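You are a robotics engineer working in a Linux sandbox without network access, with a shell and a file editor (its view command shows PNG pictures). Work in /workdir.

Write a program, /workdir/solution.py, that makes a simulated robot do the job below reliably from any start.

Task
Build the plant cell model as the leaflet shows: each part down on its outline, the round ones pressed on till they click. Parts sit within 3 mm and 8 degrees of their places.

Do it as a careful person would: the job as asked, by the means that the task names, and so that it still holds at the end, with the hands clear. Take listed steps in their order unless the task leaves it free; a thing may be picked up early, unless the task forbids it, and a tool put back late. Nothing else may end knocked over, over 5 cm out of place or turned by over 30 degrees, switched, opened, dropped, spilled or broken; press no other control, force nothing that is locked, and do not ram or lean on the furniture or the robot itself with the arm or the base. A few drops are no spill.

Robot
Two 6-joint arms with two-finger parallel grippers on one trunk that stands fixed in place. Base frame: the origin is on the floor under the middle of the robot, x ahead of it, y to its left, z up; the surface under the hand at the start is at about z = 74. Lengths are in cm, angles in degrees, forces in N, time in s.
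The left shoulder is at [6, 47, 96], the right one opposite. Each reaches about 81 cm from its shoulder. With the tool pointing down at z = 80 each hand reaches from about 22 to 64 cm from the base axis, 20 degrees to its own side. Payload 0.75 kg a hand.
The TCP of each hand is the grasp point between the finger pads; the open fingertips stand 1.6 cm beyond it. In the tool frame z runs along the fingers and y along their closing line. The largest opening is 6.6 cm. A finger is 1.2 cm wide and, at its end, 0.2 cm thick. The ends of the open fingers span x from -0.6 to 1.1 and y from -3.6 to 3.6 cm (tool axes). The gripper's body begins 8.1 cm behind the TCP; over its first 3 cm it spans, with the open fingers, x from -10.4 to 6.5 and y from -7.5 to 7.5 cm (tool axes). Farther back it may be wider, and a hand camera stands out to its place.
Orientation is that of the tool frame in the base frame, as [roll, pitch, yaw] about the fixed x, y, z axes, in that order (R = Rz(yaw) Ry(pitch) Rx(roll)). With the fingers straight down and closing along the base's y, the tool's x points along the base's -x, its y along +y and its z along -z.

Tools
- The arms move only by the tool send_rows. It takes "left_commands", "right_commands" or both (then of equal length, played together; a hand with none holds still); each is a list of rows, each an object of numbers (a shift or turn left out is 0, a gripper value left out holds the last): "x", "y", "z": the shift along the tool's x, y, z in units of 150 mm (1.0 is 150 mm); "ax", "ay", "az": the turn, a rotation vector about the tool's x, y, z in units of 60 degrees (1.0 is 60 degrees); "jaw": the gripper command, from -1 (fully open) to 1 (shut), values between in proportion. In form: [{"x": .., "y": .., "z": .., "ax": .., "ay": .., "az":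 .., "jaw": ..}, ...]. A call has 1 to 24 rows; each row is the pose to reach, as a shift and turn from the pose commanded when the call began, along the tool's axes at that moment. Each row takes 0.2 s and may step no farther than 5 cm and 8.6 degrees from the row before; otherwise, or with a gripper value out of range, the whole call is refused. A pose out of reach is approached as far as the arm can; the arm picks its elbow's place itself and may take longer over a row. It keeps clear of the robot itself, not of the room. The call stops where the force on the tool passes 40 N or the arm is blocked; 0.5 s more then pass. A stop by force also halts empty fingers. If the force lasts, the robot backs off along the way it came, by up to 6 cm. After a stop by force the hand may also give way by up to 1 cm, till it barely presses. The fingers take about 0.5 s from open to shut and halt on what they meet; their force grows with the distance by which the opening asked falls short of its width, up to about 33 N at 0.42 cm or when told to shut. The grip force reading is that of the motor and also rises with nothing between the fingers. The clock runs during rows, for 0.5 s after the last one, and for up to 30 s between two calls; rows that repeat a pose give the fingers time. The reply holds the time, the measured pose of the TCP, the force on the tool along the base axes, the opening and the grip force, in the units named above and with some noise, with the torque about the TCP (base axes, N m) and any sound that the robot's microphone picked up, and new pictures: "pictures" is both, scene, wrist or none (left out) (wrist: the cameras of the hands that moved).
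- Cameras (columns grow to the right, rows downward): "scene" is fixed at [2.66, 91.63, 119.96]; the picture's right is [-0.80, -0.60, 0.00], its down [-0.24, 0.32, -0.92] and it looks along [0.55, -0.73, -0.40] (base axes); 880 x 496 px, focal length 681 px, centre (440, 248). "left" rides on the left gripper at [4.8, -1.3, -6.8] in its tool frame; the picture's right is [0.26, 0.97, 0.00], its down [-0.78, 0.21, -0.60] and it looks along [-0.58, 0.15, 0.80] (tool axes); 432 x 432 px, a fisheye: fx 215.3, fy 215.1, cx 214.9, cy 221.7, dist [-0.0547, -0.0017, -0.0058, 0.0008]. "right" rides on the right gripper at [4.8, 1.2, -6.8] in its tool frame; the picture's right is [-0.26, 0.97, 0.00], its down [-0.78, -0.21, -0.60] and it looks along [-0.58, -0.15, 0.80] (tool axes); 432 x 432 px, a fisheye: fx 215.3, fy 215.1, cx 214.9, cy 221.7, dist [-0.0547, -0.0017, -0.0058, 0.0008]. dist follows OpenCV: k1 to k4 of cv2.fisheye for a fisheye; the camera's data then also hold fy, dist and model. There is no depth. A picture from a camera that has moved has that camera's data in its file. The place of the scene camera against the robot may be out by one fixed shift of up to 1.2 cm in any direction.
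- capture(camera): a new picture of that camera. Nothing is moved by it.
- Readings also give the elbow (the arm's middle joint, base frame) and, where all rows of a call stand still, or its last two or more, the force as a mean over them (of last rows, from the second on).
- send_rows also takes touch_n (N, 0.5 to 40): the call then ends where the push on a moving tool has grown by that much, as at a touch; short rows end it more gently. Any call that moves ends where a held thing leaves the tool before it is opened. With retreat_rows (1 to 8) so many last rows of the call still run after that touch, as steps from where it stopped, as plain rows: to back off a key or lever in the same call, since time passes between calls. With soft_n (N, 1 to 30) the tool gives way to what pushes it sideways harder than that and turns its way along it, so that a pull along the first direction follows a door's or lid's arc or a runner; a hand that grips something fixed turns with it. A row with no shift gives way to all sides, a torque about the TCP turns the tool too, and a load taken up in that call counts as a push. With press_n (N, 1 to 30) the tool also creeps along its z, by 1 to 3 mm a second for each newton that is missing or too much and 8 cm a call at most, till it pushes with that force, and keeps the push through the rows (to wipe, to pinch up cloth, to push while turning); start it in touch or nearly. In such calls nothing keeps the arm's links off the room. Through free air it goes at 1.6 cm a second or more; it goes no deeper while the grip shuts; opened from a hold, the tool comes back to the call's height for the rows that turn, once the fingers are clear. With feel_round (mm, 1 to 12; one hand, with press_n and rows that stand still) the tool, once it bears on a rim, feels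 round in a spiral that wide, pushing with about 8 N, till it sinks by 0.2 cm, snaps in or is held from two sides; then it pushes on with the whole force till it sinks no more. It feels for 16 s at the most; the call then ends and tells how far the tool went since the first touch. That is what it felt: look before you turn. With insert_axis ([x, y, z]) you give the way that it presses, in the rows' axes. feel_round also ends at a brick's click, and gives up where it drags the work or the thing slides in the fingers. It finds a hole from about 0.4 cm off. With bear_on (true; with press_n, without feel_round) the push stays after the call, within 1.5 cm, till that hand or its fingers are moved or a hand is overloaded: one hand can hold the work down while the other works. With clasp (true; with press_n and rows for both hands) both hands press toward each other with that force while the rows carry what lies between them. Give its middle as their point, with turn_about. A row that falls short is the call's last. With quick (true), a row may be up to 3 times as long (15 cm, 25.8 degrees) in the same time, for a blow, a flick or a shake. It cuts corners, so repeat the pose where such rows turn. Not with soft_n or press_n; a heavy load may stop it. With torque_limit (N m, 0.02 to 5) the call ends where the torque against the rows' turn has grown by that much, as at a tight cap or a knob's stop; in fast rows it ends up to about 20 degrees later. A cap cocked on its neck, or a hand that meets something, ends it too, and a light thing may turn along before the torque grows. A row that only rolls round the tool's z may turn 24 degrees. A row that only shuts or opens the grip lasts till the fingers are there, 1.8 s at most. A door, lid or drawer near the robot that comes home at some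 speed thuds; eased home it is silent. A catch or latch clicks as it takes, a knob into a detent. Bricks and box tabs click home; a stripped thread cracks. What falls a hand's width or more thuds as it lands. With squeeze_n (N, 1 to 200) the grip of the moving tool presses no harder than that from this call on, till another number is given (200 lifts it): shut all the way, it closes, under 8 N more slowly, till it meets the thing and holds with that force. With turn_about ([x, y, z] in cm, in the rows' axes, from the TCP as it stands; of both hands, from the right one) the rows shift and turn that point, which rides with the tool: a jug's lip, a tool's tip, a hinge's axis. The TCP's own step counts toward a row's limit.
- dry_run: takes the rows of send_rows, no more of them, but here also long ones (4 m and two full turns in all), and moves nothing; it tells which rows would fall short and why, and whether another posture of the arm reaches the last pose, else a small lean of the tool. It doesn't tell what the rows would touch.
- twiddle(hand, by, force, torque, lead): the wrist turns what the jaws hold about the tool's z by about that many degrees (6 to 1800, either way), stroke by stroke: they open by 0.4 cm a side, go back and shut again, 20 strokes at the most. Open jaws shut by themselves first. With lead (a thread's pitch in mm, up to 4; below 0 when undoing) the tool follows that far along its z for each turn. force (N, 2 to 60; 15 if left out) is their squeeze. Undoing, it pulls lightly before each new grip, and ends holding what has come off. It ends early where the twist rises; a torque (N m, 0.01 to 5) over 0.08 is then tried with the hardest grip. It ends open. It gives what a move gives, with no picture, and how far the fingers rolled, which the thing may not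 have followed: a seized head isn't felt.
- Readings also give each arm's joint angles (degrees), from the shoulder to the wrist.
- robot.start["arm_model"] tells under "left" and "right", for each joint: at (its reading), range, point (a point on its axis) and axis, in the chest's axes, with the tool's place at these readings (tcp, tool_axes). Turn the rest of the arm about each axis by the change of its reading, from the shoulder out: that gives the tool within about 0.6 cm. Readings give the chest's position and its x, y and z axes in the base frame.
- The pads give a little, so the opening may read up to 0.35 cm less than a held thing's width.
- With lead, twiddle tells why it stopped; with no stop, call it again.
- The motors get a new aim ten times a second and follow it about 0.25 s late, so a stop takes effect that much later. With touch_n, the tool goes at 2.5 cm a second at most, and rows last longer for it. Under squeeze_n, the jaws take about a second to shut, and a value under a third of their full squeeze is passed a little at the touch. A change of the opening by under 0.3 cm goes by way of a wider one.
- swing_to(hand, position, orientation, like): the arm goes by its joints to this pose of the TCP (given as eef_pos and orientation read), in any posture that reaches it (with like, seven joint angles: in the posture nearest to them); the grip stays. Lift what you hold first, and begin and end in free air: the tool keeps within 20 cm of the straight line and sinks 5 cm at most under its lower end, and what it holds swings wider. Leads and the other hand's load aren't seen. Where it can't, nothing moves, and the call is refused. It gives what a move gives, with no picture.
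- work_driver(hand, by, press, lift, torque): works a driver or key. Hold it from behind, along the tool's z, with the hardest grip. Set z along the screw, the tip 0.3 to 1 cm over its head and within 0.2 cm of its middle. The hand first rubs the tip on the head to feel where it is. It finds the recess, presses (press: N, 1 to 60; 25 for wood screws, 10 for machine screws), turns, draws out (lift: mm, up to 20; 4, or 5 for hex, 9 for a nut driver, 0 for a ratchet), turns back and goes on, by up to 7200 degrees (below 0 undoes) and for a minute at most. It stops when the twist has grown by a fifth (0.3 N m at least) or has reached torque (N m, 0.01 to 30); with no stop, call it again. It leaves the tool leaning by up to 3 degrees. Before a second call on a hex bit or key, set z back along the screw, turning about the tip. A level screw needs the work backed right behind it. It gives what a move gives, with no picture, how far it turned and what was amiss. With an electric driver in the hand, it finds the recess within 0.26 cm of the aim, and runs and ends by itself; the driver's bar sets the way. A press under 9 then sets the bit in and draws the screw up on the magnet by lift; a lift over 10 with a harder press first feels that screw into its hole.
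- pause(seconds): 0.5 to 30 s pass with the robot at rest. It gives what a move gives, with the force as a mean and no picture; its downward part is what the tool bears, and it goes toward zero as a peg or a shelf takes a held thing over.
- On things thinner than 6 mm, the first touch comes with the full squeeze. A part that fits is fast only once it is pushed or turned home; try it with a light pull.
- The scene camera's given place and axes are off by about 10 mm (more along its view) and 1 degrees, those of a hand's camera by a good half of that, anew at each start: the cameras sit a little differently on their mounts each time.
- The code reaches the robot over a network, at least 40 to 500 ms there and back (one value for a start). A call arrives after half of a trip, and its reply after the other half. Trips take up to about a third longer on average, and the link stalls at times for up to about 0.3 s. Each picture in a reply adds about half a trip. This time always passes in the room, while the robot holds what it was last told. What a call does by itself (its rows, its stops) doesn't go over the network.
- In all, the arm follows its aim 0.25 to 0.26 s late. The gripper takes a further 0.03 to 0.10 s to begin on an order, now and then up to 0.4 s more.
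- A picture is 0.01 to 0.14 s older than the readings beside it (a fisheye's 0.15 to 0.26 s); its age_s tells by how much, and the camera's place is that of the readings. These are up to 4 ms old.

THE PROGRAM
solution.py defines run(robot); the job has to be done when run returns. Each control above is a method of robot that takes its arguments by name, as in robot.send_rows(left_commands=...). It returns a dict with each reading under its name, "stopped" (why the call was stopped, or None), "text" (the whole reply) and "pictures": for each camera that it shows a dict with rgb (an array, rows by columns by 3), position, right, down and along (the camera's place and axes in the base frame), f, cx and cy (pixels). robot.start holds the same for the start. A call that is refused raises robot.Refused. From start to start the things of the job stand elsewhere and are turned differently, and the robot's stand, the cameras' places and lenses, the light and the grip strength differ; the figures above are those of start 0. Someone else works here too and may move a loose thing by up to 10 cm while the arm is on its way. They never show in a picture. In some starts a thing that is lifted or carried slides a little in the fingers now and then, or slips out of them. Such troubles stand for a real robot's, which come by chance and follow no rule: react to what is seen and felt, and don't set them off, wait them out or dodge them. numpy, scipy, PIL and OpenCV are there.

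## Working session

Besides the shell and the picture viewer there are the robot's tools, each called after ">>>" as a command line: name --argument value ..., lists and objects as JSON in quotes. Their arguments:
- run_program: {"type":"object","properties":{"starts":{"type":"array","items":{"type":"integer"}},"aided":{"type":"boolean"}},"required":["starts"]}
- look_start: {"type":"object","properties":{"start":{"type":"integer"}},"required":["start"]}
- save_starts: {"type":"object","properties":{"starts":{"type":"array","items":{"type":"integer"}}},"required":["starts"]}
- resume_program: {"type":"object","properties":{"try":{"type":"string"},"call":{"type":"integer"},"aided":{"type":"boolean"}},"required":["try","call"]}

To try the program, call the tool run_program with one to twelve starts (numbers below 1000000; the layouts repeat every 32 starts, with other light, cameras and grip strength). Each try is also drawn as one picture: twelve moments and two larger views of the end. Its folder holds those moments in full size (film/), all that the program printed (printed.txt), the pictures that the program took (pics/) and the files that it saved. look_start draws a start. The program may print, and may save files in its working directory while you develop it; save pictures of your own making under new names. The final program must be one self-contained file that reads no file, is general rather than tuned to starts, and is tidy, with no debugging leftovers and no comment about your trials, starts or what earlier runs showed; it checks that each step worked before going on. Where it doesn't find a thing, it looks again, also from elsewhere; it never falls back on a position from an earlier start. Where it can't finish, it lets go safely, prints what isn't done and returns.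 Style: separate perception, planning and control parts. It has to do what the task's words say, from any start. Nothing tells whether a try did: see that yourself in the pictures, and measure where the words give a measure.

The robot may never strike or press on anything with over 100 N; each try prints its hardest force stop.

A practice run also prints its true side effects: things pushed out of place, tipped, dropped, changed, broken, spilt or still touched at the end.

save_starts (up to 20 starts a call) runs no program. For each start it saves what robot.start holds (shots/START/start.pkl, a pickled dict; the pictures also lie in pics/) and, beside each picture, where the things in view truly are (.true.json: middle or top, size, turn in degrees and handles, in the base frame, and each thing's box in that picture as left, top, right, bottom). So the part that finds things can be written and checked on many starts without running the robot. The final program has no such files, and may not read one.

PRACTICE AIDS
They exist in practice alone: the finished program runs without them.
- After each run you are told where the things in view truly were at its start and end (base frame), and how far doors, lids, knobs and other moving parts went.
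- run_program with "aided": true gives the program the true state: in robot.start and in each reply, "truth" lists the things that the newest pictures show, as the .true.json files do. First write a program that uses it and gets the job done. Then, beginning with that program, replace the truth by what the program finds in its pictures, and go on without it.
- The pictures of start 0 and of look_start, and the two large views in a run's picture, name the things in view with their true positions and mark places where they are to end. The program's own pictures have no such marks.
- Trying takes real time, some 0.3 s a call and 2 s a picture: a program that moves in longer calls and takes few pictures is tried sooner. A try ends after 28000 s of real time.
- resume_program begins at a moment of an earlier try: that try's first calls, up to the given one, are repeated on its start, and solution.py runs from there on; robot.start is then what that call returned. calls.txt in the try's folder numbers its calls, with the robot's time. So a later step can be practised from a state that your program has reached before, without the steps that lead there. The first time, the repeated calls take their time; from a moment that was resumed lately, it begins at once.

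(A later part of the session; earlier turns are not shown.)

```bash
cd /workdir; cat src/32_base.py src/34_part.py src/36_find.py
```

```text
# ======================================================================
# Perception: the cell base
# ======================================================================

@dataclass
class BaseFit:
    pose: np.ndarray
    outline_hits: int
    outline_share: float
    rim_hits: int
    rim_share: float
    information: np.ndarray

    @property
    def good(self):
        return self.rim_hits >= 25 and self.rim_share > 0.45 and self.rim_hits + self.outline_hits >= 60


class BaseTracker:
    """Finds the cell base's pose in a camera from its printed outlines and its rim."""

    OUTER, INNER_TOP, INNER_FOOT = range(3)

    def __init__(self):
        points, tangents, inks, owners = [], [], [], []
        for number, slot in enumerate(SLOTS):
            if slot.z == 0:
                kind = slot.kind
                ring, along = oval(kind.length / 2 + 0.018, kind.width / 2 + 0.02, kind.power,
                                   int(6 * (kind.length + kind.width)))
                points.append(carry(slot.pose, ring))
                tangents.append(along @ slot.pose[:3, :3].T)
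                inks += [self._ink_filter(kind.ink)] * len(ring)
                owners += [number] * len(ring)
        self.outline, self.outline_tangents = np.vstack(points), np.vstack(tangents)
        self.inks, self.owners = np.array(inks, np.float32), np.array(owners)
        self.outer = octagon(*BASE_HALF, BASE_CORNER)
        self.inner = octagon(BASE_HALF[0] - RIM_WIDTH, BASE_HALF[1] - RIM_WIDTH, BASE_CORNER - 0.586 * RIM_WIDTH)
        rim = []
        for edge, (corners, z) in enumerate([(self.outer, RIM_HEIGHT), (self.inner, RIM_HEIGHT), (self.inner, 0)]):
            for a, b in zip(corners, np.roll(corners, -1, 0)):
                count = int(np.linalg.norm(b - a) * 1.5)
                rim += [[*(a + (b - a) * k / (count + 1)), z, *unit(b - a), 0, edge] for k in range(1, count + 1)]
        rim = np.array(rim)
        self.rim, self.rim_tangents, self.rim_edges = rim[:, :3], rim[:, 3:6], rim[:, 6]
        self.rim_outward = np.cross(self.rim_tangents, (0, 0, 1))

    @staticmethod
    def _ink_filter(ink):
        contrast = np.log(np.array(ink) + 8) - np.log(FLOOR_COLOUR + 8)
        weights = contrast - 0.84 * contrast.mean()
        return weights / (weights @ contrast)

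    def _outline_edges(self, view, pose, reach, covered):
        eye = inverse(pose)[:3, 3]
        sharp = eye[2] / np.square(self.outline - eye).sum(1) * view.lens.focal[0] > 4.5
        pixels, normals = edge_normals(view.lens, pose, self.outline, self.outline_tangents)
        use = sharp & ~np.isin(self.owners, covered) & view.is_clear(pixels)
        if not use.any():
            return self.outline[use], normals[use], pixels[use], 0
        pixels, normals, side = pixels[use], normals[use], 9
        offsets = np.arange(-reach - 5, reach + 5.1, 0.5)
        values = profiles(view.log, pixels, normals, offsets)
        ink = gaussian_filter1d(np.einsum("nsc,nc->ns", values, self.inks[use]), 1.5, axis=1)
        rise, fall = (ink[:, side:-side] - other for other in (ink[:, :-2 * side], ink[:, 2 * side:]))
        index, rows = np.minimum(rise, fall).argmax(1), np.arange(len(pixels))
        flanks = np.minimum(values[rows, index], values[rows, index + 2 * side])
        seen = (np.minimum(rise, fall)[rows, index] > 0.2) & (flanks[:, 1] > np.log(60))
        found = pixels + (offsets[side] + 0.5 * peak_near(rise + fall, index))[:, None] * normals
        return self.outline[use][seen], normals[seen], found[seen], len(pixels)

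    def _rim_edges(self, view, pose, reach):
        eye = inverse(pose)[:3, 3]
        within = ((eye - self.rim) * self.rim_outward).sum(1) < 0
        pixels, normals = edge_normals(view.lens, pose, self.rim, self.rim_tangents)
        outward = view.lens.pixels(carry(pose, self.rim + 0.01 * self.rim_outward)) - pixels
        normals *= np.sign((outward * normals).sum(1))[:, None]
        use = np.where(self.rim_edges == self.INNER_TOP, ~within, within) & view.is_clear(pixels)
        if not use.any():
            return self.rim[use], normals[use], pixels[use], 0
        pixels, normals, side = pixels[use], normals[use], 7
        outer = (self.rim_edges[use] == self.OUTER)[:, None]
        offsets = np.arange(-reach - 5, reach + 5.1, 0.5)
        values = profiles(view.rgb, pixels, normals, offsets)
        step = gaussian_filter1d(np.where(outer, values[..., 0] - 0.8 * values[..., 1], -values[..., 0]), 2, 1, 1)
        before, after = np.roll(values, side, 1), np.roll(values, -side, 1)
        green, other = np.where(outer[..., None], before, after), np.where(outer[..., None], after, before)
        warmth = other[..., 0] / (other[..., 1] + 1)
        fits = ((green[..., 1] > 1.05 * green[..., 0]) & (green[..., 1] > 1.25 * green[..., 2]) & (other[..., 0] > 60)
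                & np.where(outer, warmth > 1.12, (abs(warmth - 1) < 0.13) & (other[..., 0] > 1.5 * green[..., 0])))
        index = (step * fits)[:, side:-side].argmax(1) + side
        seen = (step * fits)[np.arange(len(index)), index] > 1.5
        found = pixels + (offsets[0] + 0.5 * peak_near(step, index))[:, None] * normals
        return self.rim[use][seen], normals[seen], found[seen], len(pixels)

    def fit(self, view, guess, covered=(), rough=False):
        """Refines a guess of the base's pose in the camera; covered lists the slots that hold their parts."""
        pose = guess
        for reach in (30, 20, 12, 7, 4, 3) if rough else (10, 6, 4, 3):
            rim = self._rim_edges(view, pose, reach)
            lines = self._outline_edges(view, pose, min(reach, 7), list(covered))
            weights = np.r_[np.full(len(rim[0]), 0.5), np.full(len(lines[0]), float(reach <= 7))]
            points, normals, found = (np.vstack(pair) for pair in zip(rim[:3], lines[:3]))
            pose, misses, information = fit_edges(view.lens, pose, points, normals, found, reach / 3.5, guess,
                                                  (2, 2, 1, 4, 4, 8), weights)
        rim_hits, line_hits = (int((abs(part) < 1.0).sum()) for part in np.split(misses, [len(rim[0])]))
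        return BaseFit(pose, line_hits, line_hits / max(lines[3], 1), rim_hits, rim_hits / max(rim[3], 1), information)

    def search(self, view, middle):
        """Rough level poses of the base within 32 cm of middle, from its pale floor in a green rim."""
        scale, half = 2.0, 52.0
        top, seen = view.from_above(view.rgb, level_grid(middle, half, FLOOR_Z, scale))
        red, green, blue = np.moveaxis(top + 1, -1, 0)
        pale = seen & (abs(red / green - 1) < 0.12) & (blue / green > 0.5) & (blue / green < 0.8) & (green > 90)
        rim = seen & (green > 1.2 * red) & (green > 1.3 * blue)
        other = seen & ~pale & ~rim
        best = (-np.inf,)
        for yaw in range(0, 180, 5):
            masks = []
            for corners in (self.inner, self.outer * 1.03, self.outer * 1.15):
                masks.append(np.zeros((85, 85), np.float32))
                polygon = corners @ turn((0, 0, yaw))[:2, :2].T * scale + 42
                cv2.fillConvexPoly(masks[-1], np.round(polygon * 16).astype(np.int32), 1.0, shift=4)
            floor, wall, outside = masks[0], masks[1] - masks[0], masks[2] - masks[1]
            score = sum(cv2.matchTemplate(mask.astype(np.float32), gain, cv2.TM_CCORR) for mask, gain in
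                        ((pale, floor - wall - 2 * outside), (rim, 3 * wall), (other, -0.5 * floor - wall)))
            _, value, _, place = cv2.minMaxLoc(score)
            best = max(best, (value, yaw, place))
        x, y = np.asarray(middle[:2]) + (np.array(best[2]) + 42) / scale - half
        return [level_frame(x, y, FLOOR_Z, best[1] + flip) for flip in (0, 180)]

    def locate(self, view, covered=()):
        """The base's fit in a view: near where it was, or else wherever the view shows it; None if it doesn't."""
        into_camera = inverse(view.pose)
        for rough in (False, True):
            fit = self.fit(view, into_camera @ view.base, covered, rough)
            if fit.good and (fit.outline_share > 0.5 or fit.rim_share > 0.75):
                return self.fit(view, fit.pose, covered)
        fits = [self.fit(view, into_camera @ guess, covered, True) for guess in self.search(view, view.base[:3, 3])]
        fit = max(fits, key=lambda fit: fit.outline_hits)
        return fit if fit.good and fit.outline_hits > 30 and fit.outline_share > 0.35 else None


# ======================================================================
# Perception: the parts
# ======================================================================

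@dataclass
class PartFit:
    """A part's pose in the camera; support is the share of its visible outline that lies on edges."""
    pose: np.ndarray
    support: float
    hits: int
    information: np.ndarray


class Shape:
    """A part's convex body, with its foot in the plane z = 0, and its outline in pictures."""

    RING = 48
    BEVEL = (0.12, 0.12)

    def __init__(self, kind):
        self.kind = kind
        facets = 0.98 if kind.round else 0.997
        a, b, top = facets * kind.length / 2, facets * kind.width / 2, kind.height
        if kind.dome:
            slope = np.radians(np.arange(0, 90, 9))
            levels = [(0, 0), *zip(a * (1 - np.cos(slope)), top - kind.dome * (1 - np.sin(slope)))]
        else:
            border, step = kind.plate or self.BEVEL
            levels = [(0, 0), (0, top - step), (border, top)]
        rings = [oval(a - inset, b - inset, kind.power, self.RING) for inset, _ in levels]
        self.cloud = np.vstack([ring + (0, 0, z) for (ring, _), (_, z) in zip(rings, levels)])
        self.shoulder, self.shoulder_tangents = self.cloud[self.RING:2 * self.RING], rings[1][1]
        self.plate, self.plate_tangents = self.cloud[-self.RING::2], rings[-1][1][::2]

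    def lowest(self, pose):
        return pose[2, 3] + (self.cloud @ pose[2, :3]).min()

    def outline(self, pose, count=64):
        """Points and tangents of the silhouette, for a pose in the camera."""
        seen = carry(pose, self.cloud)
        ahead = unit(seen.mean(0))
        across = unit(np.cross(ahead, (0, 1, 0.01)))
        flat = np.c_[seen @ across, seen @ np.cross(ahead, across)] / np.maximum(seen @ ahead, 0.1)[:, None]
        hull = cv2.convexHull(flat.astype(np.float32), returnPoints=False)[:, 0]
        hull = np.r_[hull, hull[0]]
        along = np.r_[0, np.cumsum(np.linalg.norm(np.diff(flat[hull], axis=0), axis=1))]
        marks = np.linspace(0, along[-1], count, endpoint=False)
        points = np.stack([np.interp(marks, along, column) for column in self.cloud[hull].T], 1)
        return points, unit(np.roll(points, -1, 0) - np.roll(points, 1, 0))

    def crease(self, pose):
        """The stretch of a flat top's edge that lies inside the silhouette."""
        sight = unit(inverse(pose)[:3, 3] - self.shoulder)
        facing = (sight * np.cross(self.shoulder_tangents, (0, 0, 1))).sum(1) > 0.2
        use = facing & (sight[:, 2] > 0.2) & (self.kind.dome == 0)
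        return self.shoulder[use], self.shoulder_tangents[use]

    def edges(self, pose, count=64):
        """The silhouette, the crease, and the edge of the pale plate that some parts have on top."""
        use = (unit(inverse(pose)[:3, 3] - self.plate)[:, 2] > 0.3) & bool(self.kind.plate)
        pieces = self.outline(pose, count), self.crease(pose), (self.plate[use], self.plate_tangents[use])
        return [np.vstack(column) for column in zip(*pieces)]

    def _edge_model(self, view, pose, foot):
        """The visible edges' points, pixels and normals; without foot, a flat part's lower edges are left out."""
        points, tangents = self.edges(pose)
        pixels, normals = edge_normals(view.lens, pose, points, tangents)
        use = view.lens.in_field(pixels) & ~view.fingers.hide(carry(pose, points))
        if not foot and not self.kind.dome:
            use &= points[:, 2] > 0.5
        return points[use], pixels[use], normals[use]

    def search(self, view, poses, shifts, foot=True):
        """Of all the poses in the camera, each with all the shifts, the one whose edges and colour match best."""
        colouring = view.colouring(self.kind)
        best, best_score = poses[0], -np.inf
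        for pose in poses:
            points, tangents = self.edges(pose, 36)
            weights = np.where(points[:, 2] > 0.5, 1.0, 0.5 * (foot or self.kind.dome > 0))
            pixels = view.lens.pixels(carry(pose, points) + shifts[:, None])
            match = view.edginess(pixels, edge_normals(view.lens, pose, points, tangents)[1])
            ring = pixels[:, :36]
            spokes = ring - ring.mean(1, keepdims=True)
            filling = sample(colouring, ring - 0.25 * spokes) - sample(colouring, ring + 0.25 * spokes)
            clear = view.is_clear(pixels)
            scores = np.where(clear, match, 0.3) @ weights / weights.sum() + 0.5 * (filling * clear[:, :36]).mean(1)
            wall = self.crease(pose)[0][::2] * (1, 1, 0.5)
            if len(wall):
                wall = view.lens.pixels(carry(pose, wall) + shifts[:, None])
                scores += 0.4 * np.where(view.is_clear(wall), sample(colouring, wall) - 0.7, 0).mean(1)
            if scores.max() > best_score:
                best, best_score = shifted(pose, shifts[scores.argmax()]), scores.max()
        return best, best_score

    def fit(self, view, guess, spread, start=None, foot=True):
        """Refines a pose in the camera that is good to a few pixels, held to the guess within a spread."""
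        pose = guess if start is None else start
        for reach in (3.5, 2.5, 1.5, 1.5):
            points, pixels, normals = self._edge_model(view, pose, foot)
            if len(points) < 8:
                return PartFit(pose, 0.0, 0, np.diag(1 / np.square(spread)))
            offsets = np.arange(-reach - 3, reach + 3.1, 0.5)
            steepness = np.linalg.norm(gaussian_filter1d(profiles(view.rgb, pixels, normals, offsets), 1.5, 1, 1), axis=2)
            match = view.edginess(pixels + offsets[:, None, None] * normals, normals).T
            merit = np.sqrt(steepness) * np.maximum(match, 0) * np.exp(-0.3 * np.square(offsets / reach))
            index = merit[:, 6:-6].argmax(1) + 6
            found = pixels + (offsets[0] + 0.5 * peak_near(steepness, index))[:, None] * normals
            plainness = np.clip(match[np.arange(len(index)), index], 0, 1)
            pose, misses, information = fit_edges(view.lens, pose, points, normals, found, reach / 2.2, guess, spread,
                                                  plainness ** 2)
        clear = view.is_clear(pixels)
        hits = int((clear & (plainness > 0.3) & (abs(misses) < 1.0)).sum())
        return PartFit(pose, hits / max(clear.sum(), 20), hits, information)

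    def tints(self, view, pose):
        """The tints at points spread within the silhouette."""
        pixels = view.lens.pixels(carry(pose, self.outline(pose, 24)[0]))
        middle = pixels.mean(0)
        within = middle + (pixels - middle) * np.array([0.25, 0.5, 0.65, 0.8])[:, None, None]
        return sample(view.tint, within)[view.is_clear(within)]


SHAPES = {kind: Shape(kind) for kind in KINDS}


@dataclass(eq=False)
class Part:
    """A loose part, with the pose of its foot in the room and how sure that sighting is."""
    kind: Kind
    pose: np.ndarray
    sureness: float = 1.0

    @property
    def middle(self):
        return carry(self.pose, (0, 0, self.kind.height / 2))

    @property
    def upright(self):
        return lean_of(self.pose) < 8

    @property
    def body(self):
        return carry(self.pose, SHAPES[self.kind].cloud)

    def move_to(self, pose):
        """Takes a newly seen pose, the way round that is nearest to the old one."""
        twist_round = wrap(yaw_of(inverse(self.pose) @ pose))
        back = twist_round if self.kind.round else twist_round - wrap(twist_round, 180)
        self.pose = pose @ frame(axes=level_axes(-back))
        if lean_of(self.pose) < 3:
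            self.pose = levelled(self.pose, self.pose[2, 3])

    def footprint(self, margin=0.0):
        """Points whose convex hull, seen from above, is the part grown by a margin."""
        body = self.body
        return body + margin * unit((body - self.middle) * (1, 1, 0))


def tint_miss(kind, tints):
    """How far tints are from those that a kind of part shows."""
    span = np.subtract(kind.deep, kind.pale)
    rest = tints[..., :2] - kind.pale
    rest = rest - np.clip(rest @ span / (span @ span), 0, 1)[..., None] * span
    shade = tints[..., 2] - np.clip(tints[..., 2], *kind.brightness)
    return np.sqrt(np.square(rest).sum(-1) + np.square(0.4 * shade)) / max(np.linalg.norm(kind.tint[:2]) / 0.4, 1)


def is_wood(tints):
    """Wood keeps its hue in shade and glare, which only deepen or pale it."""
    paleness = tints[..., 1]
    return ((abs(tints[..., 0] + 0.4 * paleness) < 0.085) & (paleness > -0.25) & (paleness < 0.17)
            & (tints[..., 2] > -1.0))


def is_floor(tints):
    return (np.linalg.norm(tints[..., :2] - View.FLOOR_TINT[:2], axis=-1) < 0.13) & (tints[..., 2] > -1.0)


class PartFinder:
    """Finds the loose parts in one view: spots of their colour first, then their outline round each spot."""

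    SCALE = 3.0

    def __init__(self, view):
        self.view, self.base = view, view.base
        eye = view.pose[:3, 3]
        self.grid = level_grid(eye, max(1.45 * (eye[2] - TABLE_Z), 20), TABLE_Z + 1.5, self.SCALE)
        on_base = off_base(self.base, self.grid) < 0
        self.grid[on_base, 2] += FLOOR_HEIGHT
        self.tint, self.seen = view.from_above(view.tint, self.grid)

    def _blurred(self, radius):
        weight = self.seen.astype(np.float32)
        total, count = (cv2.GaussianBlur(image, (0, 0), radius * self.SCALE)
                        for image in (self.tint * weight[..., None], weight))
        return total / np.maximum(count, 1e-3)[..., None]

    def spots(self, kind, most=8):
        inner, outer = self._blurred(0.22 * kind.width), self._blurred(0.7 * kind.width + 0.5)
        contrast = ((inner - outer) @ unit(kind.tint) * (tint_miss(kind, inner) < 0.17) * self.seen).astype(np.float32)
        size = 2 * int(kind.length * self.SCALE / 2) + 1
        peaks = (contrast >= cv2.dilate(contrast, np.ones((size, size)))) & (contrast > 0.12 * np.linalg.norm(kind.tint))
        return self.grid[peaks][np.argsort(-contrast[peaks])[:most]]

    def _surround(self, shape, pose):
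        """The share of bare ground round an outline."""
        view = self.view
        pixels = view.lens.pixels(carry(pose, shape.outline(pose, 24)[0]))
        per_cm = view.lens.focal[0] / np.linalg.norm(pose[:3, 3])
        ring = pixels + unit(pixels - pixels.mean(0)) * per_cm * np.array([0.6, 1.0])[:, None, None]
        tints = sample(view.tint, ring)[view.is_clear(ring)]
        near_base = off_base(self.base, (view.pose @ pose)[:3, 3]) < 1
        return (is_wood(tints) | (is_floor(tints) & near_base)).sum() / max(len(tints), 12)

    def examine(self, kind, spot, rests=(np.eye(3),)):
        """The part of that kind that best fits round a spot, in one of the given ways of resting."""
        view, shape = self.view, SHAPES[kind]
        ground = FLOOR_Z if off_base(self.base, spot) < 0 else TABLE_Z + 0.3
        sight = spot - view.pose[:3, 3]
        spot = spot + 0.7 * unit(sight) * (1, 1, 0)
        into_camera, poses = inverse(view.pose), []
        for rest in rests:
            turns = [0] if kind.round and rest[2, 2] > 0.9 else range(0, 180 if rest[2, 2] > 0.9 else 360, 12)
            for yaw in turns:
                axes = turn((0, 0, yaw)) @ rest
                place = np.r_[spot[:2] - axes[:2, 2] * kind.height / 2, ground - (shape.cloud @ axes[2]).min()]
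                poses.append(into_camera @ frame(place, axes))
        step = max(0.17, 2 * np.linalg.norm(poses[0][:3, 3]) / view.lens.focal[0])
        rough, score = shape.search(view, poses, lattice(1.3 + 0.1 * kind.length, step, view.pose[:2, :3]))
        if score < 0.3:
            return None
        upright = lean_of(view.pose @ rough) < 1
        fit = shape.fit(view, rough, (0.6, 0.6, 0.35, 0.3, 0.3, 8) if upright else (0.4, 0.4, 0.4, 5, 5, 5))
        tints = shape.tints(view, fit.pose)
        if len(tints) < 40:
            return None
        misses = {other: tint_miss(other, tints.mean(0)) for other in KINDS}
        colour = np.exp(-np.square(misses[kind] / 0.15)) * (misses[kind] < min(misses.values()) + 0.04)
        apart = np.interp(self._surround(shape, fit.pose), (0.3, 0.75), (0, 1))
        return Part(kind, view.pose @ fit.pose, fit.support * colour * apart)

    def find(self, kinds):
        parts = [self.examine(kind, spot) for kind in kinds for spot in self.spots(kind)]
        return distinct([part for part in parts if part and part.sureness >= 0.3])

    def shows(self, part):
        """Whether the part would be in plain sight."""
        near = apart(part.pose, self.view.pose) < 1.2 * (self.view.pose[2, 3] - TABLE_Z)
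        return near and self.view.is_clear(self.view.pixels(part.body[::8])).mean() > 0.85


def distinct(parts):
    """The surest of the sightings at each place."""
    kept = []
    for part in sorted(parts, key=lambda part: -part.sureness):
        if all(np.linalg.norm((part.middle - other.middle)[:2]) > 0.5 * (part.kind.width + other.kind.width)
               for other in kept):
            kept.append(part)
    return kept




def refit_standing(view, kind, guess, reach, yaws=(0,)):
    """The pose in the room, and the support, of a part that stands within reach of a guess."""
    shape, seen = SHAPES[kind], inverse(view.pose) @ guess
    poses = [seen @ frame(axes=level_axes(yaw)) for yaw in ((0,) if kind.round else yaws)]
    rough, _ = shape.search(view, poses, lattice(reach, 0.12, guess[:3, :2].T @ view.pose[:3, :3]))
    fit = shape.fit(view, rough, (0.4, 0.4, 0.15, 0.3, 0.3, 6))
    return view.pose @ fit.pose, fit.support


def refit_held(view, kind, held):
    """The pose in the tool, and the support, of a held part that may have slid or swung between the fingers."""
    shape, from_tool = SHAPES[kind], inverse(view.fingers.mount)
    fit = shape.fit(view, from_tool @ held, (0.08, 0.08, 0.05, 0.5, 0.5, 1), foot=False)
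    pivots = [frame(GRIP_POINT, turn((0, swing, 0))) @ frame(-GRIP_POINT) for swing in range(-36, 37, 6)]
    rough, _ = shape.search(view, [from_tool @ pivot @ held for pivot in pivots],
                            lattice(1.2, 0.12, from_tool[:3, [0, 2]].T), foot=False)
    slid = shape.fit(view, rough, (0.3, 0.3, 0.3, 3, 3, 3), foot=False)
    fit = slid if slid.support > fit.support + 0.12 else fit
    return view.fingers.mount @ fit.pose, fit.support
```

```bash
cd /workdir; cat src/38_terrain.py src/40_bench.py src/50_kin.py src/70_arm.py
```

```text
# ======================================================================
# Perception: the table
# ======================================================================

class Terrain:
    """A map of the table from above, without the kit: its heights, and where a part could be set down."""

    SCALE = 4.0
    CORNER = np.array([10.0, -80.0])
    SIZE = (85, 160)
    TRAY_HALF = np.array([12.5, 10.5, 0.0])
    TRAY_FLOOR, TRAY_RIM, TRAY_RIM_WIDTH = 0.6, 1.0, 0.8
    CLUTTER_SLOPE = 2.5

    def __init__(self, views, base, parts):
        x, y = (corner + np.arange(size * self.SCALE) / self.SCALE for corner, size in zip(self.CORNER, self.SIZE))
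        self.points = np.stack(np.broadcast_arrays(x[:, None], y[None], TABLE_Z + 0.7), -1)
        seen, wood, paleness = np.sum([self._survey(view) for view in views], axis=0, dtype=np.float32)
        loose, spanned = np.zeros((2, *seen.shape), np.float32)
        for part in parts:
            self.paint(loose, part.footprint(1.2), 1)
        self.paint(spanned, np.vstack([base_corners(base)] + [part.footprint(3.0) for part in parts]), 1)
        beside_base = off_base(base, self.points)
        clutter = np.uint8((wood < 0.4 * seen) & (loose == 0) & (beside_base > 1.5))
        for operation, size in ((cv2.MORPH_OPEN, 5), (cv2.MORPH_CLOSE, 13)):
            clutter = cv2.morphologyEx(clutter, operation, np.ones((size, size)))
        self.heights = TABLE_Z + self.CLUTTER_SLOPE * self.depth_within(clutter)
        self.level = (spanned > 0) & (seen > 0) & (clutter == 0)
        paleness = np.where((wood > 0) & (clutter == 0) & (beside_base > 0), paleness / np.maximum(wood, 1), -0.05)
        for tray in self._trays(np.float32(paleness), 1 - loose, spanned):
            outside = self._off_tray(tray, self.points)
            rim = (outside < 0) & (outside > -self.TRAY_RIM_WIDTH)
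            self.heights[outside < 0] = TABLE_Z + np.where(rim, self.TRAY_RIM, self.TRAY_FLOOR)[outside < 0]
            self.level &= ~rim

    def _survey(self, view):
        """Which cells a view shows, which of them are wood, and how pale that wood is."""
        eye = view.pose[:3, 3]
        tint, seen = view.from_above(view.tint, self.points)
        seen &= np.linalg.norm(self.points[..., :2] - eye[:2], axis=-1) < 1.5 * (eye[2] - TABLE_Z)
        seen = cv2.erode(np.uint8(seen), np.ones((5, 5))) > 0
        tint = cv2.GaussianBlur(tint, (0, 0), 1.0)
        wood = seen & is_wood(tint)
        return seen, wood, wood * np.clip(tint @ (-1, 1, 0.15), -0.12, 0.15)

    def _off_tray(self, tray, points):
        return (abs(carry(inverse(tray), points)) - self.TRAY_HALF)[..., :2].max(-1)

    def _trays(self, paleness, valid, area):
        """The poses of the wooden trays, which are paler than the table, with their middles in an area."""
        patch = level_grid((0, 0), 18, 0, self.SCALE).transpose(1, 0, 2)
        yaws, contrasts = np.arange(-90, 90, 5), []
        for yaw in yaws:
            outside = self._off_tray(level_frame(0, 0, 0, yaw), patch)
            inner, outer = (cv2.filter2D(paleness * valid, -1, band) / (cv2.filter2D(valid, -1, band) + 1)
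                            for band in (np.float32(abs(outside - half) < abs(half)) for half in (-1.5, 0.6)))
            contrasts.append((inner - outer) * area)
        contrasts, trays = np.array(contrasts), []
        while contrasts.max() > 0.07:
            index, row, column = np.unravel_index(contrasts.argmax(), contrasts.shape)
            trays.append(level_frame(*self.points[row, column], yaws[index]))
            contrasts[:, np.linalg.norm(self.points - trays[-1][:3, 3], axis=-1) < 26] = 0
        return trays

    def depth_within(self, mask):
        return cv2.distanceTransform(np.uint8(mask), cv2.DIST_L2, 5) / self.SCALE

    def paint(self, image, points, value):
        """Raises a map to a value within the convex hull of points."""
        cells = np.round((points[:, 1::-1] - self.CORNER[::-1]) * self.SCALE * 16).astype(np.int32)
        layer = cv2.fillConvexPoly(np.zeros_like(image), cv2.convexHull(cells), float(value), shift=4)
        np.maximum(image, layer, out=image)

    def at(self, image, points):
        cells = np.round((points[..., :2] - self.CORNER) * self.SCALE).astype(int)
        return image[np.clip(cells[..., 0], 0, image.shape[0] - 1), np.clip(cells[..., 1], 0, image.shape[1] - 1)]
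# ======================================================================
# Perception: what is known of the table
# ======================================================================

@dataclass
class Bench:
    """The cell base, the slots that hold their parts, and the sightings of loose parts."""
    base: np.ndarray
    terrain: Terrain = None
    parts: list = field(default_factory=list)
    placed: list = field(default_factory=list)

    @property
    def open_slots(self):
        return [slot for slot in SLOTS if slot not in self.placed]

    @property
    def placed_parts(self):
        return [Part(slot.kind, self.base @ slot.pose) for slot in self.placed]

    @property
    def covered(self):
        return [SLOTS.index(slot) for slot in self.placed]

    def wanted(self, kind):
        return sum(slot.kind == kind for slot in self.open_slots)

    def loose(self, kind):
        """The surest sightings of a kind, as many as the model still needs."""
        sightings = [part for part in self.parts if part.kind == kind]
        return sorted(sightings, key=lambda part: -part.sureness)[:self.wanted(kind)]

    @property
    def loose_parts(self):
        return [part for kind in KINDS for part in self.loose(kind)]

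    def update(self, view, kinds=KINDS):
        """Takes in what a view shows of the loose parts, and doubts those that it should show and doesn't."""
        finder, kinds = PartFinder(view), [kind for kind in kinds if self.wanted(kind)]
        missed = [part for part in self.parts if part.kind in kinds and finder.shows(part)]
        for seen in finder.find(kinds):
            if any(apart(seen.pose, part.pose) < 1 and part.kind == seen.kind for part in self.placed_parts):
                continue
            known = [part for part in self.parts if part.kind == seen.kind and apart(part.pose, seen.pose) < 2]
            if not known:
                self.parts.append(seen)
                continue
            part = known[0]
            if seen.sureness > part.sureness - 0.25 or part in missed:
                part.move_to(seen.pose)
            part.sureness = min(max(part.sureness, seen.sureness) + 0.15 * min(part.sureness, seen.sureness), 1)
            missed = [other for other in missed if other is not part]
        for part in missed:
            part.sureness *= 0.5
        self.parts = [part for part in distinct(self.parts) if part.sureness >= 0.3]


# ======================================================================
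# The arms' geometry and its calibration
# ======================================================================

class Kinematics:
    """One arm's geometry as its motors read it."""

    def __init__(self, model, chest):
        upright, points, axes, limits = np.eye(4), [], [], []
        for angle, point, axis, span in zip(model["at"], model["point"], model["axis"], model["range"]):
            if any(axis):
                points.append(carry(upright, point) + chest)
                axes.append(np.round(upright[:3, :3] @ axis))
                limits.append(span)
                upright = upright @ self._about(np.array(point), -angle * unit(np.array(axis)))
        self.points, self.axes, self.limits = np.array(points), np.array(axes), np.array(limits)
        self.tip = carry(upright, model["tcp"]) + chest
        self.shoulder = self.points[1]
        upper = self.points[2] - self.shoulder
        self.upper_arm, self.crank = np.hypot(upper[0], upper[2]), bearing((upper[2], upper[0]))
        self.forearm = self.points[4, 2] - self.points[2, 2]
        self.hand = self.tip[2] - self.points[4, 2]

    @staticmethod
    def _about(point, vector):
        axes = turn(vector)
        return frame(point - axes @ point, axes)

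    def chain(self, joints):
        """The tool's pose, and a point and the axis of each joint."""
        pose, points, axes = np.eye(4), [], []
        for angle, point, axis in zip(joints, self.points, self.axes):
            points.append(carry(pose, point))
            axes.append(pose[:3, :3] @ axis)
            pose = pose @ self._about(point, angle * axis)
        return pose @ frame(self.tip), np.array(points), np.array(axes)

    def forward(self, joints):
        return self.chain(joints)[0]

    def wrist(self, pose):
        """From the shoulder to the wrist."""
        return pose[..., :3, 3] - self.hand * pose[..., :3, 2] - self.shoulder

    def inverse(self, pose):
        """Joint angles of a pose, or of a stack of poses, elbow up; the arm stretches toward a pose out of reach."""
        x, y, z = np.moveaxis(self.wrist(pose), -1, 0)
        a, b = self.upper_arm, self.forearm
        bend = np.arccos(np.clip((x * x + y * y + z * z - a * a - b * b) / (2 * a * b), -1, 0.985))
        waist, lift = bearing((x, y)), bearing((z, np.hypot(x, y))) - bearing((a + b * np.cos(bend), b * np.sin(bend)))
        forearm = tool_axes(waist, 180 - lift - np.degrees(bend))
        rest = np.moveaxis(np.swapaxes(forearm, -1, -2) @ pose[..., :3, :3], (-2, -1), (0, 1))
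        hand = bearing(rest[:2, 2]), bearing((rest[2, 2], np.hypot(*rest[:2, 2]))), bearing((-rest[2, 0], rest[2, 1]))
        return np.stack([waist, lift - self.crank, np.degrees(bend) + self.crank, *hand], -1) * self.axes.sum(1)

    def jacobian(self, joints):
        """Shift (cm) and turn (degrees) of the tool per degree of each joint."""
        pose, points, axes = self.chain(joints)
        return np.c_[np.radians(np.cross(axes, pose[:3, 3] - points)), axes].T

    def leverage(self, joints):
        """The lever of the hand's weight about each joint, about 1 when stretched out."""
        pose, points, axes = self.chain(joints)
        middle = pose[:3, 3] - self.hand / 2 * pose[:3, 2]
        return (np.cross(middle - points, (0, 0, -1)) * axes).sum(1) / (1, 50, 30, 10, 10, 10)


class ArmModel:
    """Where a hand and its camera truly are for given readings: joint offsets, sag and the camera's seat."""

    SPREAD = np.r_[0.8, 1.0, 1.0, 3.0, 2.0, 3.0,
                   1e-3, 0.4, 0.4, 0.5, 0.5, 1e-3,
                   0.5, 0.5, 0.9, 0.6, 0.6, 0.6]

    def __init__(self, kinematics, mount):
        self.kinematics, self.given_mount = kinematics, mount
        self.values = np.zeros(len(self.SPREAD))

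    @property
    def mount(self):
        return self.given_mount @ twist(self.values[12:])

    def bias(self, joints):
        return self.values[:6] + self.values[6:12] * self.kinematics.leverage(joints)

    def tool(self, joints):
        return self.kinematics.forward(joints + self.bias(joints))

    def camera(self, joints):
        return self.tool(joints) @ self.mount

    def joints(self, tool):
        true = self.kinematics.inverse(tool)
        return true - self.bias(true)


class Calibration:
    """Fits the arms' models to sights of the cell base, which lies level on the table."""

    def __init__(self, models):
        self.models = models
        self.sights = []
        self.series = 0

    def add_sight(self, model, joints, base_in_camera):
        self.sights.append((model, joints, model.kinematics.leverage(joints), base_in_camera, self.series))

    def note_base_moved(self):
        self.series += 1

    def _misses(self, all_values):
        values_of = dict(zip(self.models, np.split(all_values, len(self.models))))
        misses, groups = [], {}
        for model, joints, leverage, base_in_camera, series in self.sights:
            values = values_of[model]
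            tool = model.kinematics.forward(joints + values[:6] + values[6:12] * leverage)
            base = tool @ model.given_mount @ twist(values[12:]) @ base_in_camera
            misses += [(base[2, 3] - FLOOR_Z) / 0.12, *(np.degrees(base[:2, 2]) / 0.25)]
            groups.setdefault(series, []).append(base)
        for bases in groups.values():
            places = np.array([[*base[:2, 3], yaw_of(inverse(bases[0]) @ base)] for base in bases])
            misses += list(((places - places.mean(0)) / (0.15, 0.15, 0.35)).ravel())
        return np.array(misses)

    def solve(self):
        values = np.concatenate([model.values for model in self.models])
        spread = np.tile(ArmModel.SPREAD, len(self.models))
        for tolerance in (20, 4, 2):
            misses = self._misses(values)
            jacobian = np.stack([self._misses(values + 1e-4 * step) - misses for step in np.eye(len(values))], 1) * 1e4
            trust = 1 / (1 + np.square(misses / tolerance))
            normal = jacobian.T @ (jacobian * trust[:, None]) + np.diag(spread ** -2)
            values = values - np.linalg.solve(normal, jacobian.T @ (trust * misses) + values / spread ** 2)
        for model, part in zip(self.models, np.split(values, len(self.models))):
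            model.values = part


# ======================================================================
# Control: one arm
# ======================================================================

@dataclass
class Shot:
    """A hand camera's picture with the readings that go with it."""
    arm: object
    rgb: np.ndarray
    joints: np.ndarray
    gap: float

    def view(self, base):
        model = self.arm.model
        return View(self.rgb, self.arm.lens, model.camera(self.joints), Fingers(model.mount, self.gap), base)


class Arm:
    """Moves one hand between true poses, allowing for the sag and friction of its joints."""

    SAG = np.array([0.0, 1.45, 0.28, 0.9, 0.9, 0.0])
    FRICTION = np.array([0.18, 0.33, 0.55, 0.25, 0.30, 0.20])
    LOADED_FRICTION = np.array([0.0, 0.9, 0.0, 0.0, 0.0, 0.0])
    STIFFNESS = np.array([0.75, 4.6, 4.0, 0.17, 0.65, 0.18])
    ROWS_PER_CALL = 24

    def __init__(self, robot, side):
        start, picture = robot.start, robot.start["pictures"][side]
        self.robot, self.side, self.outward = robot, side, 1 if side == "left" else -1
        self.kinematics = Kinematics(start["arm_model"][side], np.array(start["chest position"]))
        self.lens = Lens(picture)
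        self.sounds = []
        self._note(start)
        left, _, right = np.linalg.svd(np.array([picture["right"], picture["down"], picture["along"]]).T)
        self.model = ArmModel(self.kinematics, inverse(self.read_pose) @ frame(picture["position"], left @ right))
        self.aim, self.aim_known = self.read_pose, False

    def _note(self, reply):
        axes = Rotation.from_euler("xyz", reply[self.side + "_orientation"], degrees=True).as_matrix()
        self.read_pose = frame(reply[self.side + "_eef_pos"], axes)
        self.joints = self.kinematics.inverse(self.read_pose)
        angles = np.delete(reply[self.side + "_joint angles"], 2)
        if angles[2] < 35 or angles[4] < 8:
            self.joints = angles
        self.gap = reply[self.side + "_finger_gap"]
        self.stopped = reply.get("stopped")
        self.sounds += [reply["heard"]] if reply.get("heard") else []

    @property
    def tool(self):
        return self.model.tool(self.joints)

    def heading_to(self, point):
        return bearing(point[:2] - self.kinematics.shoulder[:2])

    def shoot(self):
        return Shot(self, self.robot.capture(camera=self.side)["pictures"][self.side]["rgb"], self.joints, self.gap)

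    def _sag(self, joints):
        leverage = self.kinematics.leverage(joints)
        return self.SAG * leverage, self.FRICTION + self.LOADED_FRICTION * abs(leverage)

    def _play(self, commands, gap=None, **options):
        """Sends commanded joint angles as rows; False if the robot stopped on the way."""
        poses = []
        for pose in map(self.kinematics.forward, commands):
            last = poses[-1] if poses else self.aim
            step = twist_of(inverse(last) @ pose)
            count = int(max(np.linalg.norm(step[:3]) / 4.8, np.linalg.norm(step[3:]) / 8.4)) + 1
            poses += [last @ twist(step * k / count) for k in range(1, count + 1)]
        for first in range(0, len(poses), self.ROWS_PER_CALL):
            batch = poses[first:first + self.ROWS_PER_CALL]
            if not self._send([twist_of(inverse(self.aim) @ pose) for pose in batch], gap, **options):
                return False
            self.aim = batch[-1]
        return True

    def _send(self, steps, gap=None, **options):
        rows = [dict(zip(("x", "y", "z", "ax", "ay", "az"), (step / (15, 15, 15, 60, 60, 60)).tolist())) for step in steps]
        if gap is not None:
            rows = [dict(row, jaw=float(np.clip(1 - 2 * gap / WIDEST_GAP, -1, 1))) for row in rows]
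        self._note(self.robot.send_rows(**{self.side + "_commands": rows}, **options))
        if self.stopped:
            self.aim, self.aim_known = self.read_pose, False
        return not self.stopped

    def follow(self, path, gap=None, settle=2):
        """Goes through joint angles, each joint led by its friction, and eases the lead off at the end."""
        commands, last, lead = [], self.joints, 0
        for joints in path:
            sag, friction = self._sag(joints)
            lead = lead if joints is last else friction * np.clip((joints - last) / 0.04, -1, 1)
            commands.append(joints - sag + lead)
            last = joints
        return self._play(commands + commands[-1:] * settle + [last - sag], gap)

    def line(self, start, end, step):
        shift, swing = end[:3, 3] - start[:3, 3], turn_of(end[:3, :3] @ start[:3, :3].T)
        count = int(max(np.linalg.norm(shift) / step, np.linalg.norm(swing) / 7.5)) + 1
        return [self.model.joints(frame(start[:3, 3] + shift * k / count, turn(swing * k / count) @ start[:3, :3]))
                for k in range(1, count + 1)]

    def move(self, pose, step=1.5, gap=None):
        return self.follow(self.line(self.tool, pose, step), gap)

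    def arc(self, start, end):
        """Tool poses from one to another by way of the joints, with the height on a straight ramp."""
        first, last = self.model.joints(start), self.model.joints(end)
        count = int(max(np.linalg.norm(end[:3, 3] - start[:3, 3]) / 3.5, abs(last - first).max() / 7.0)) + 1
        shares = np.linspace(0, 1, count + 1)
        poses = np.array([self.model.tool(first + share * (last - first)) for share in shares])
        poses[:, 2, 3] = start[2, 3] + shares * (end[2, 3] - start[2, 3])
        return poses

    def travel(self, goal, height, gap=None):
        """Rises to a clear height, goes over and comes straight down to the goal."""
        up, over = (raised(end, max(height - end[2, 3], 0)) for end in (self.tool, goal))
        if not self.aim_known and not (self.move(raised(up, 2)) and self.swing(raised(up, 2))):
            return False
        path = self.line(self.tool, up, 1.8)
        path += path[-1:] + [self.model.joints(pose) for pose in self.arc(up, over)[1:]]
        if over[2, 3] > goal[2, 3] + 0.2:
            path += path[-1:] + self.line(over, goal, 1.8)
        return self.follow(path, gap)

    def swing(self, pose):
        """Goes by the joints through free air; afterwards the commanded pose is known again."""
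        joints = self.model.joints(pose)
        command = joints - self._sag(joints)[0]
        aim = self.kinematics.forward(command)
        self._note(self.robot.swing_to(
            hand=self.side, position=aim[:3, 3].tolist(), like=np.insert(command, 2, 0).tolist(),
            orientation=Rotation.from_matrix(aim[:3, :3]).as_euler("xyz", degrees=True).tolist()))
        self.aim, self.aim_known = (self.read_pose, False) if self.stopped else (aim, True)
        return self.aim_known

    def push(self, force):
        """Presses straight down with about that force from where the hand is; 0 lets it rest there."""
        sag, friction = self._sag(self.joints)
        torque = -force * np.degrees(self.kinematics.jacobian(self.joints)[2]) / 100
        lead = torque / self.STIFFNESS + friction * np.clip(torque / self.STIFFNESS / 0.1, -1, 1) * (0, 1, 1, 0, 0, 0)
        return self._play([self.joints - sag + lead] * 3)

    def grip(self, gap):
        return self._send([np.zeros(6)], gap)
```

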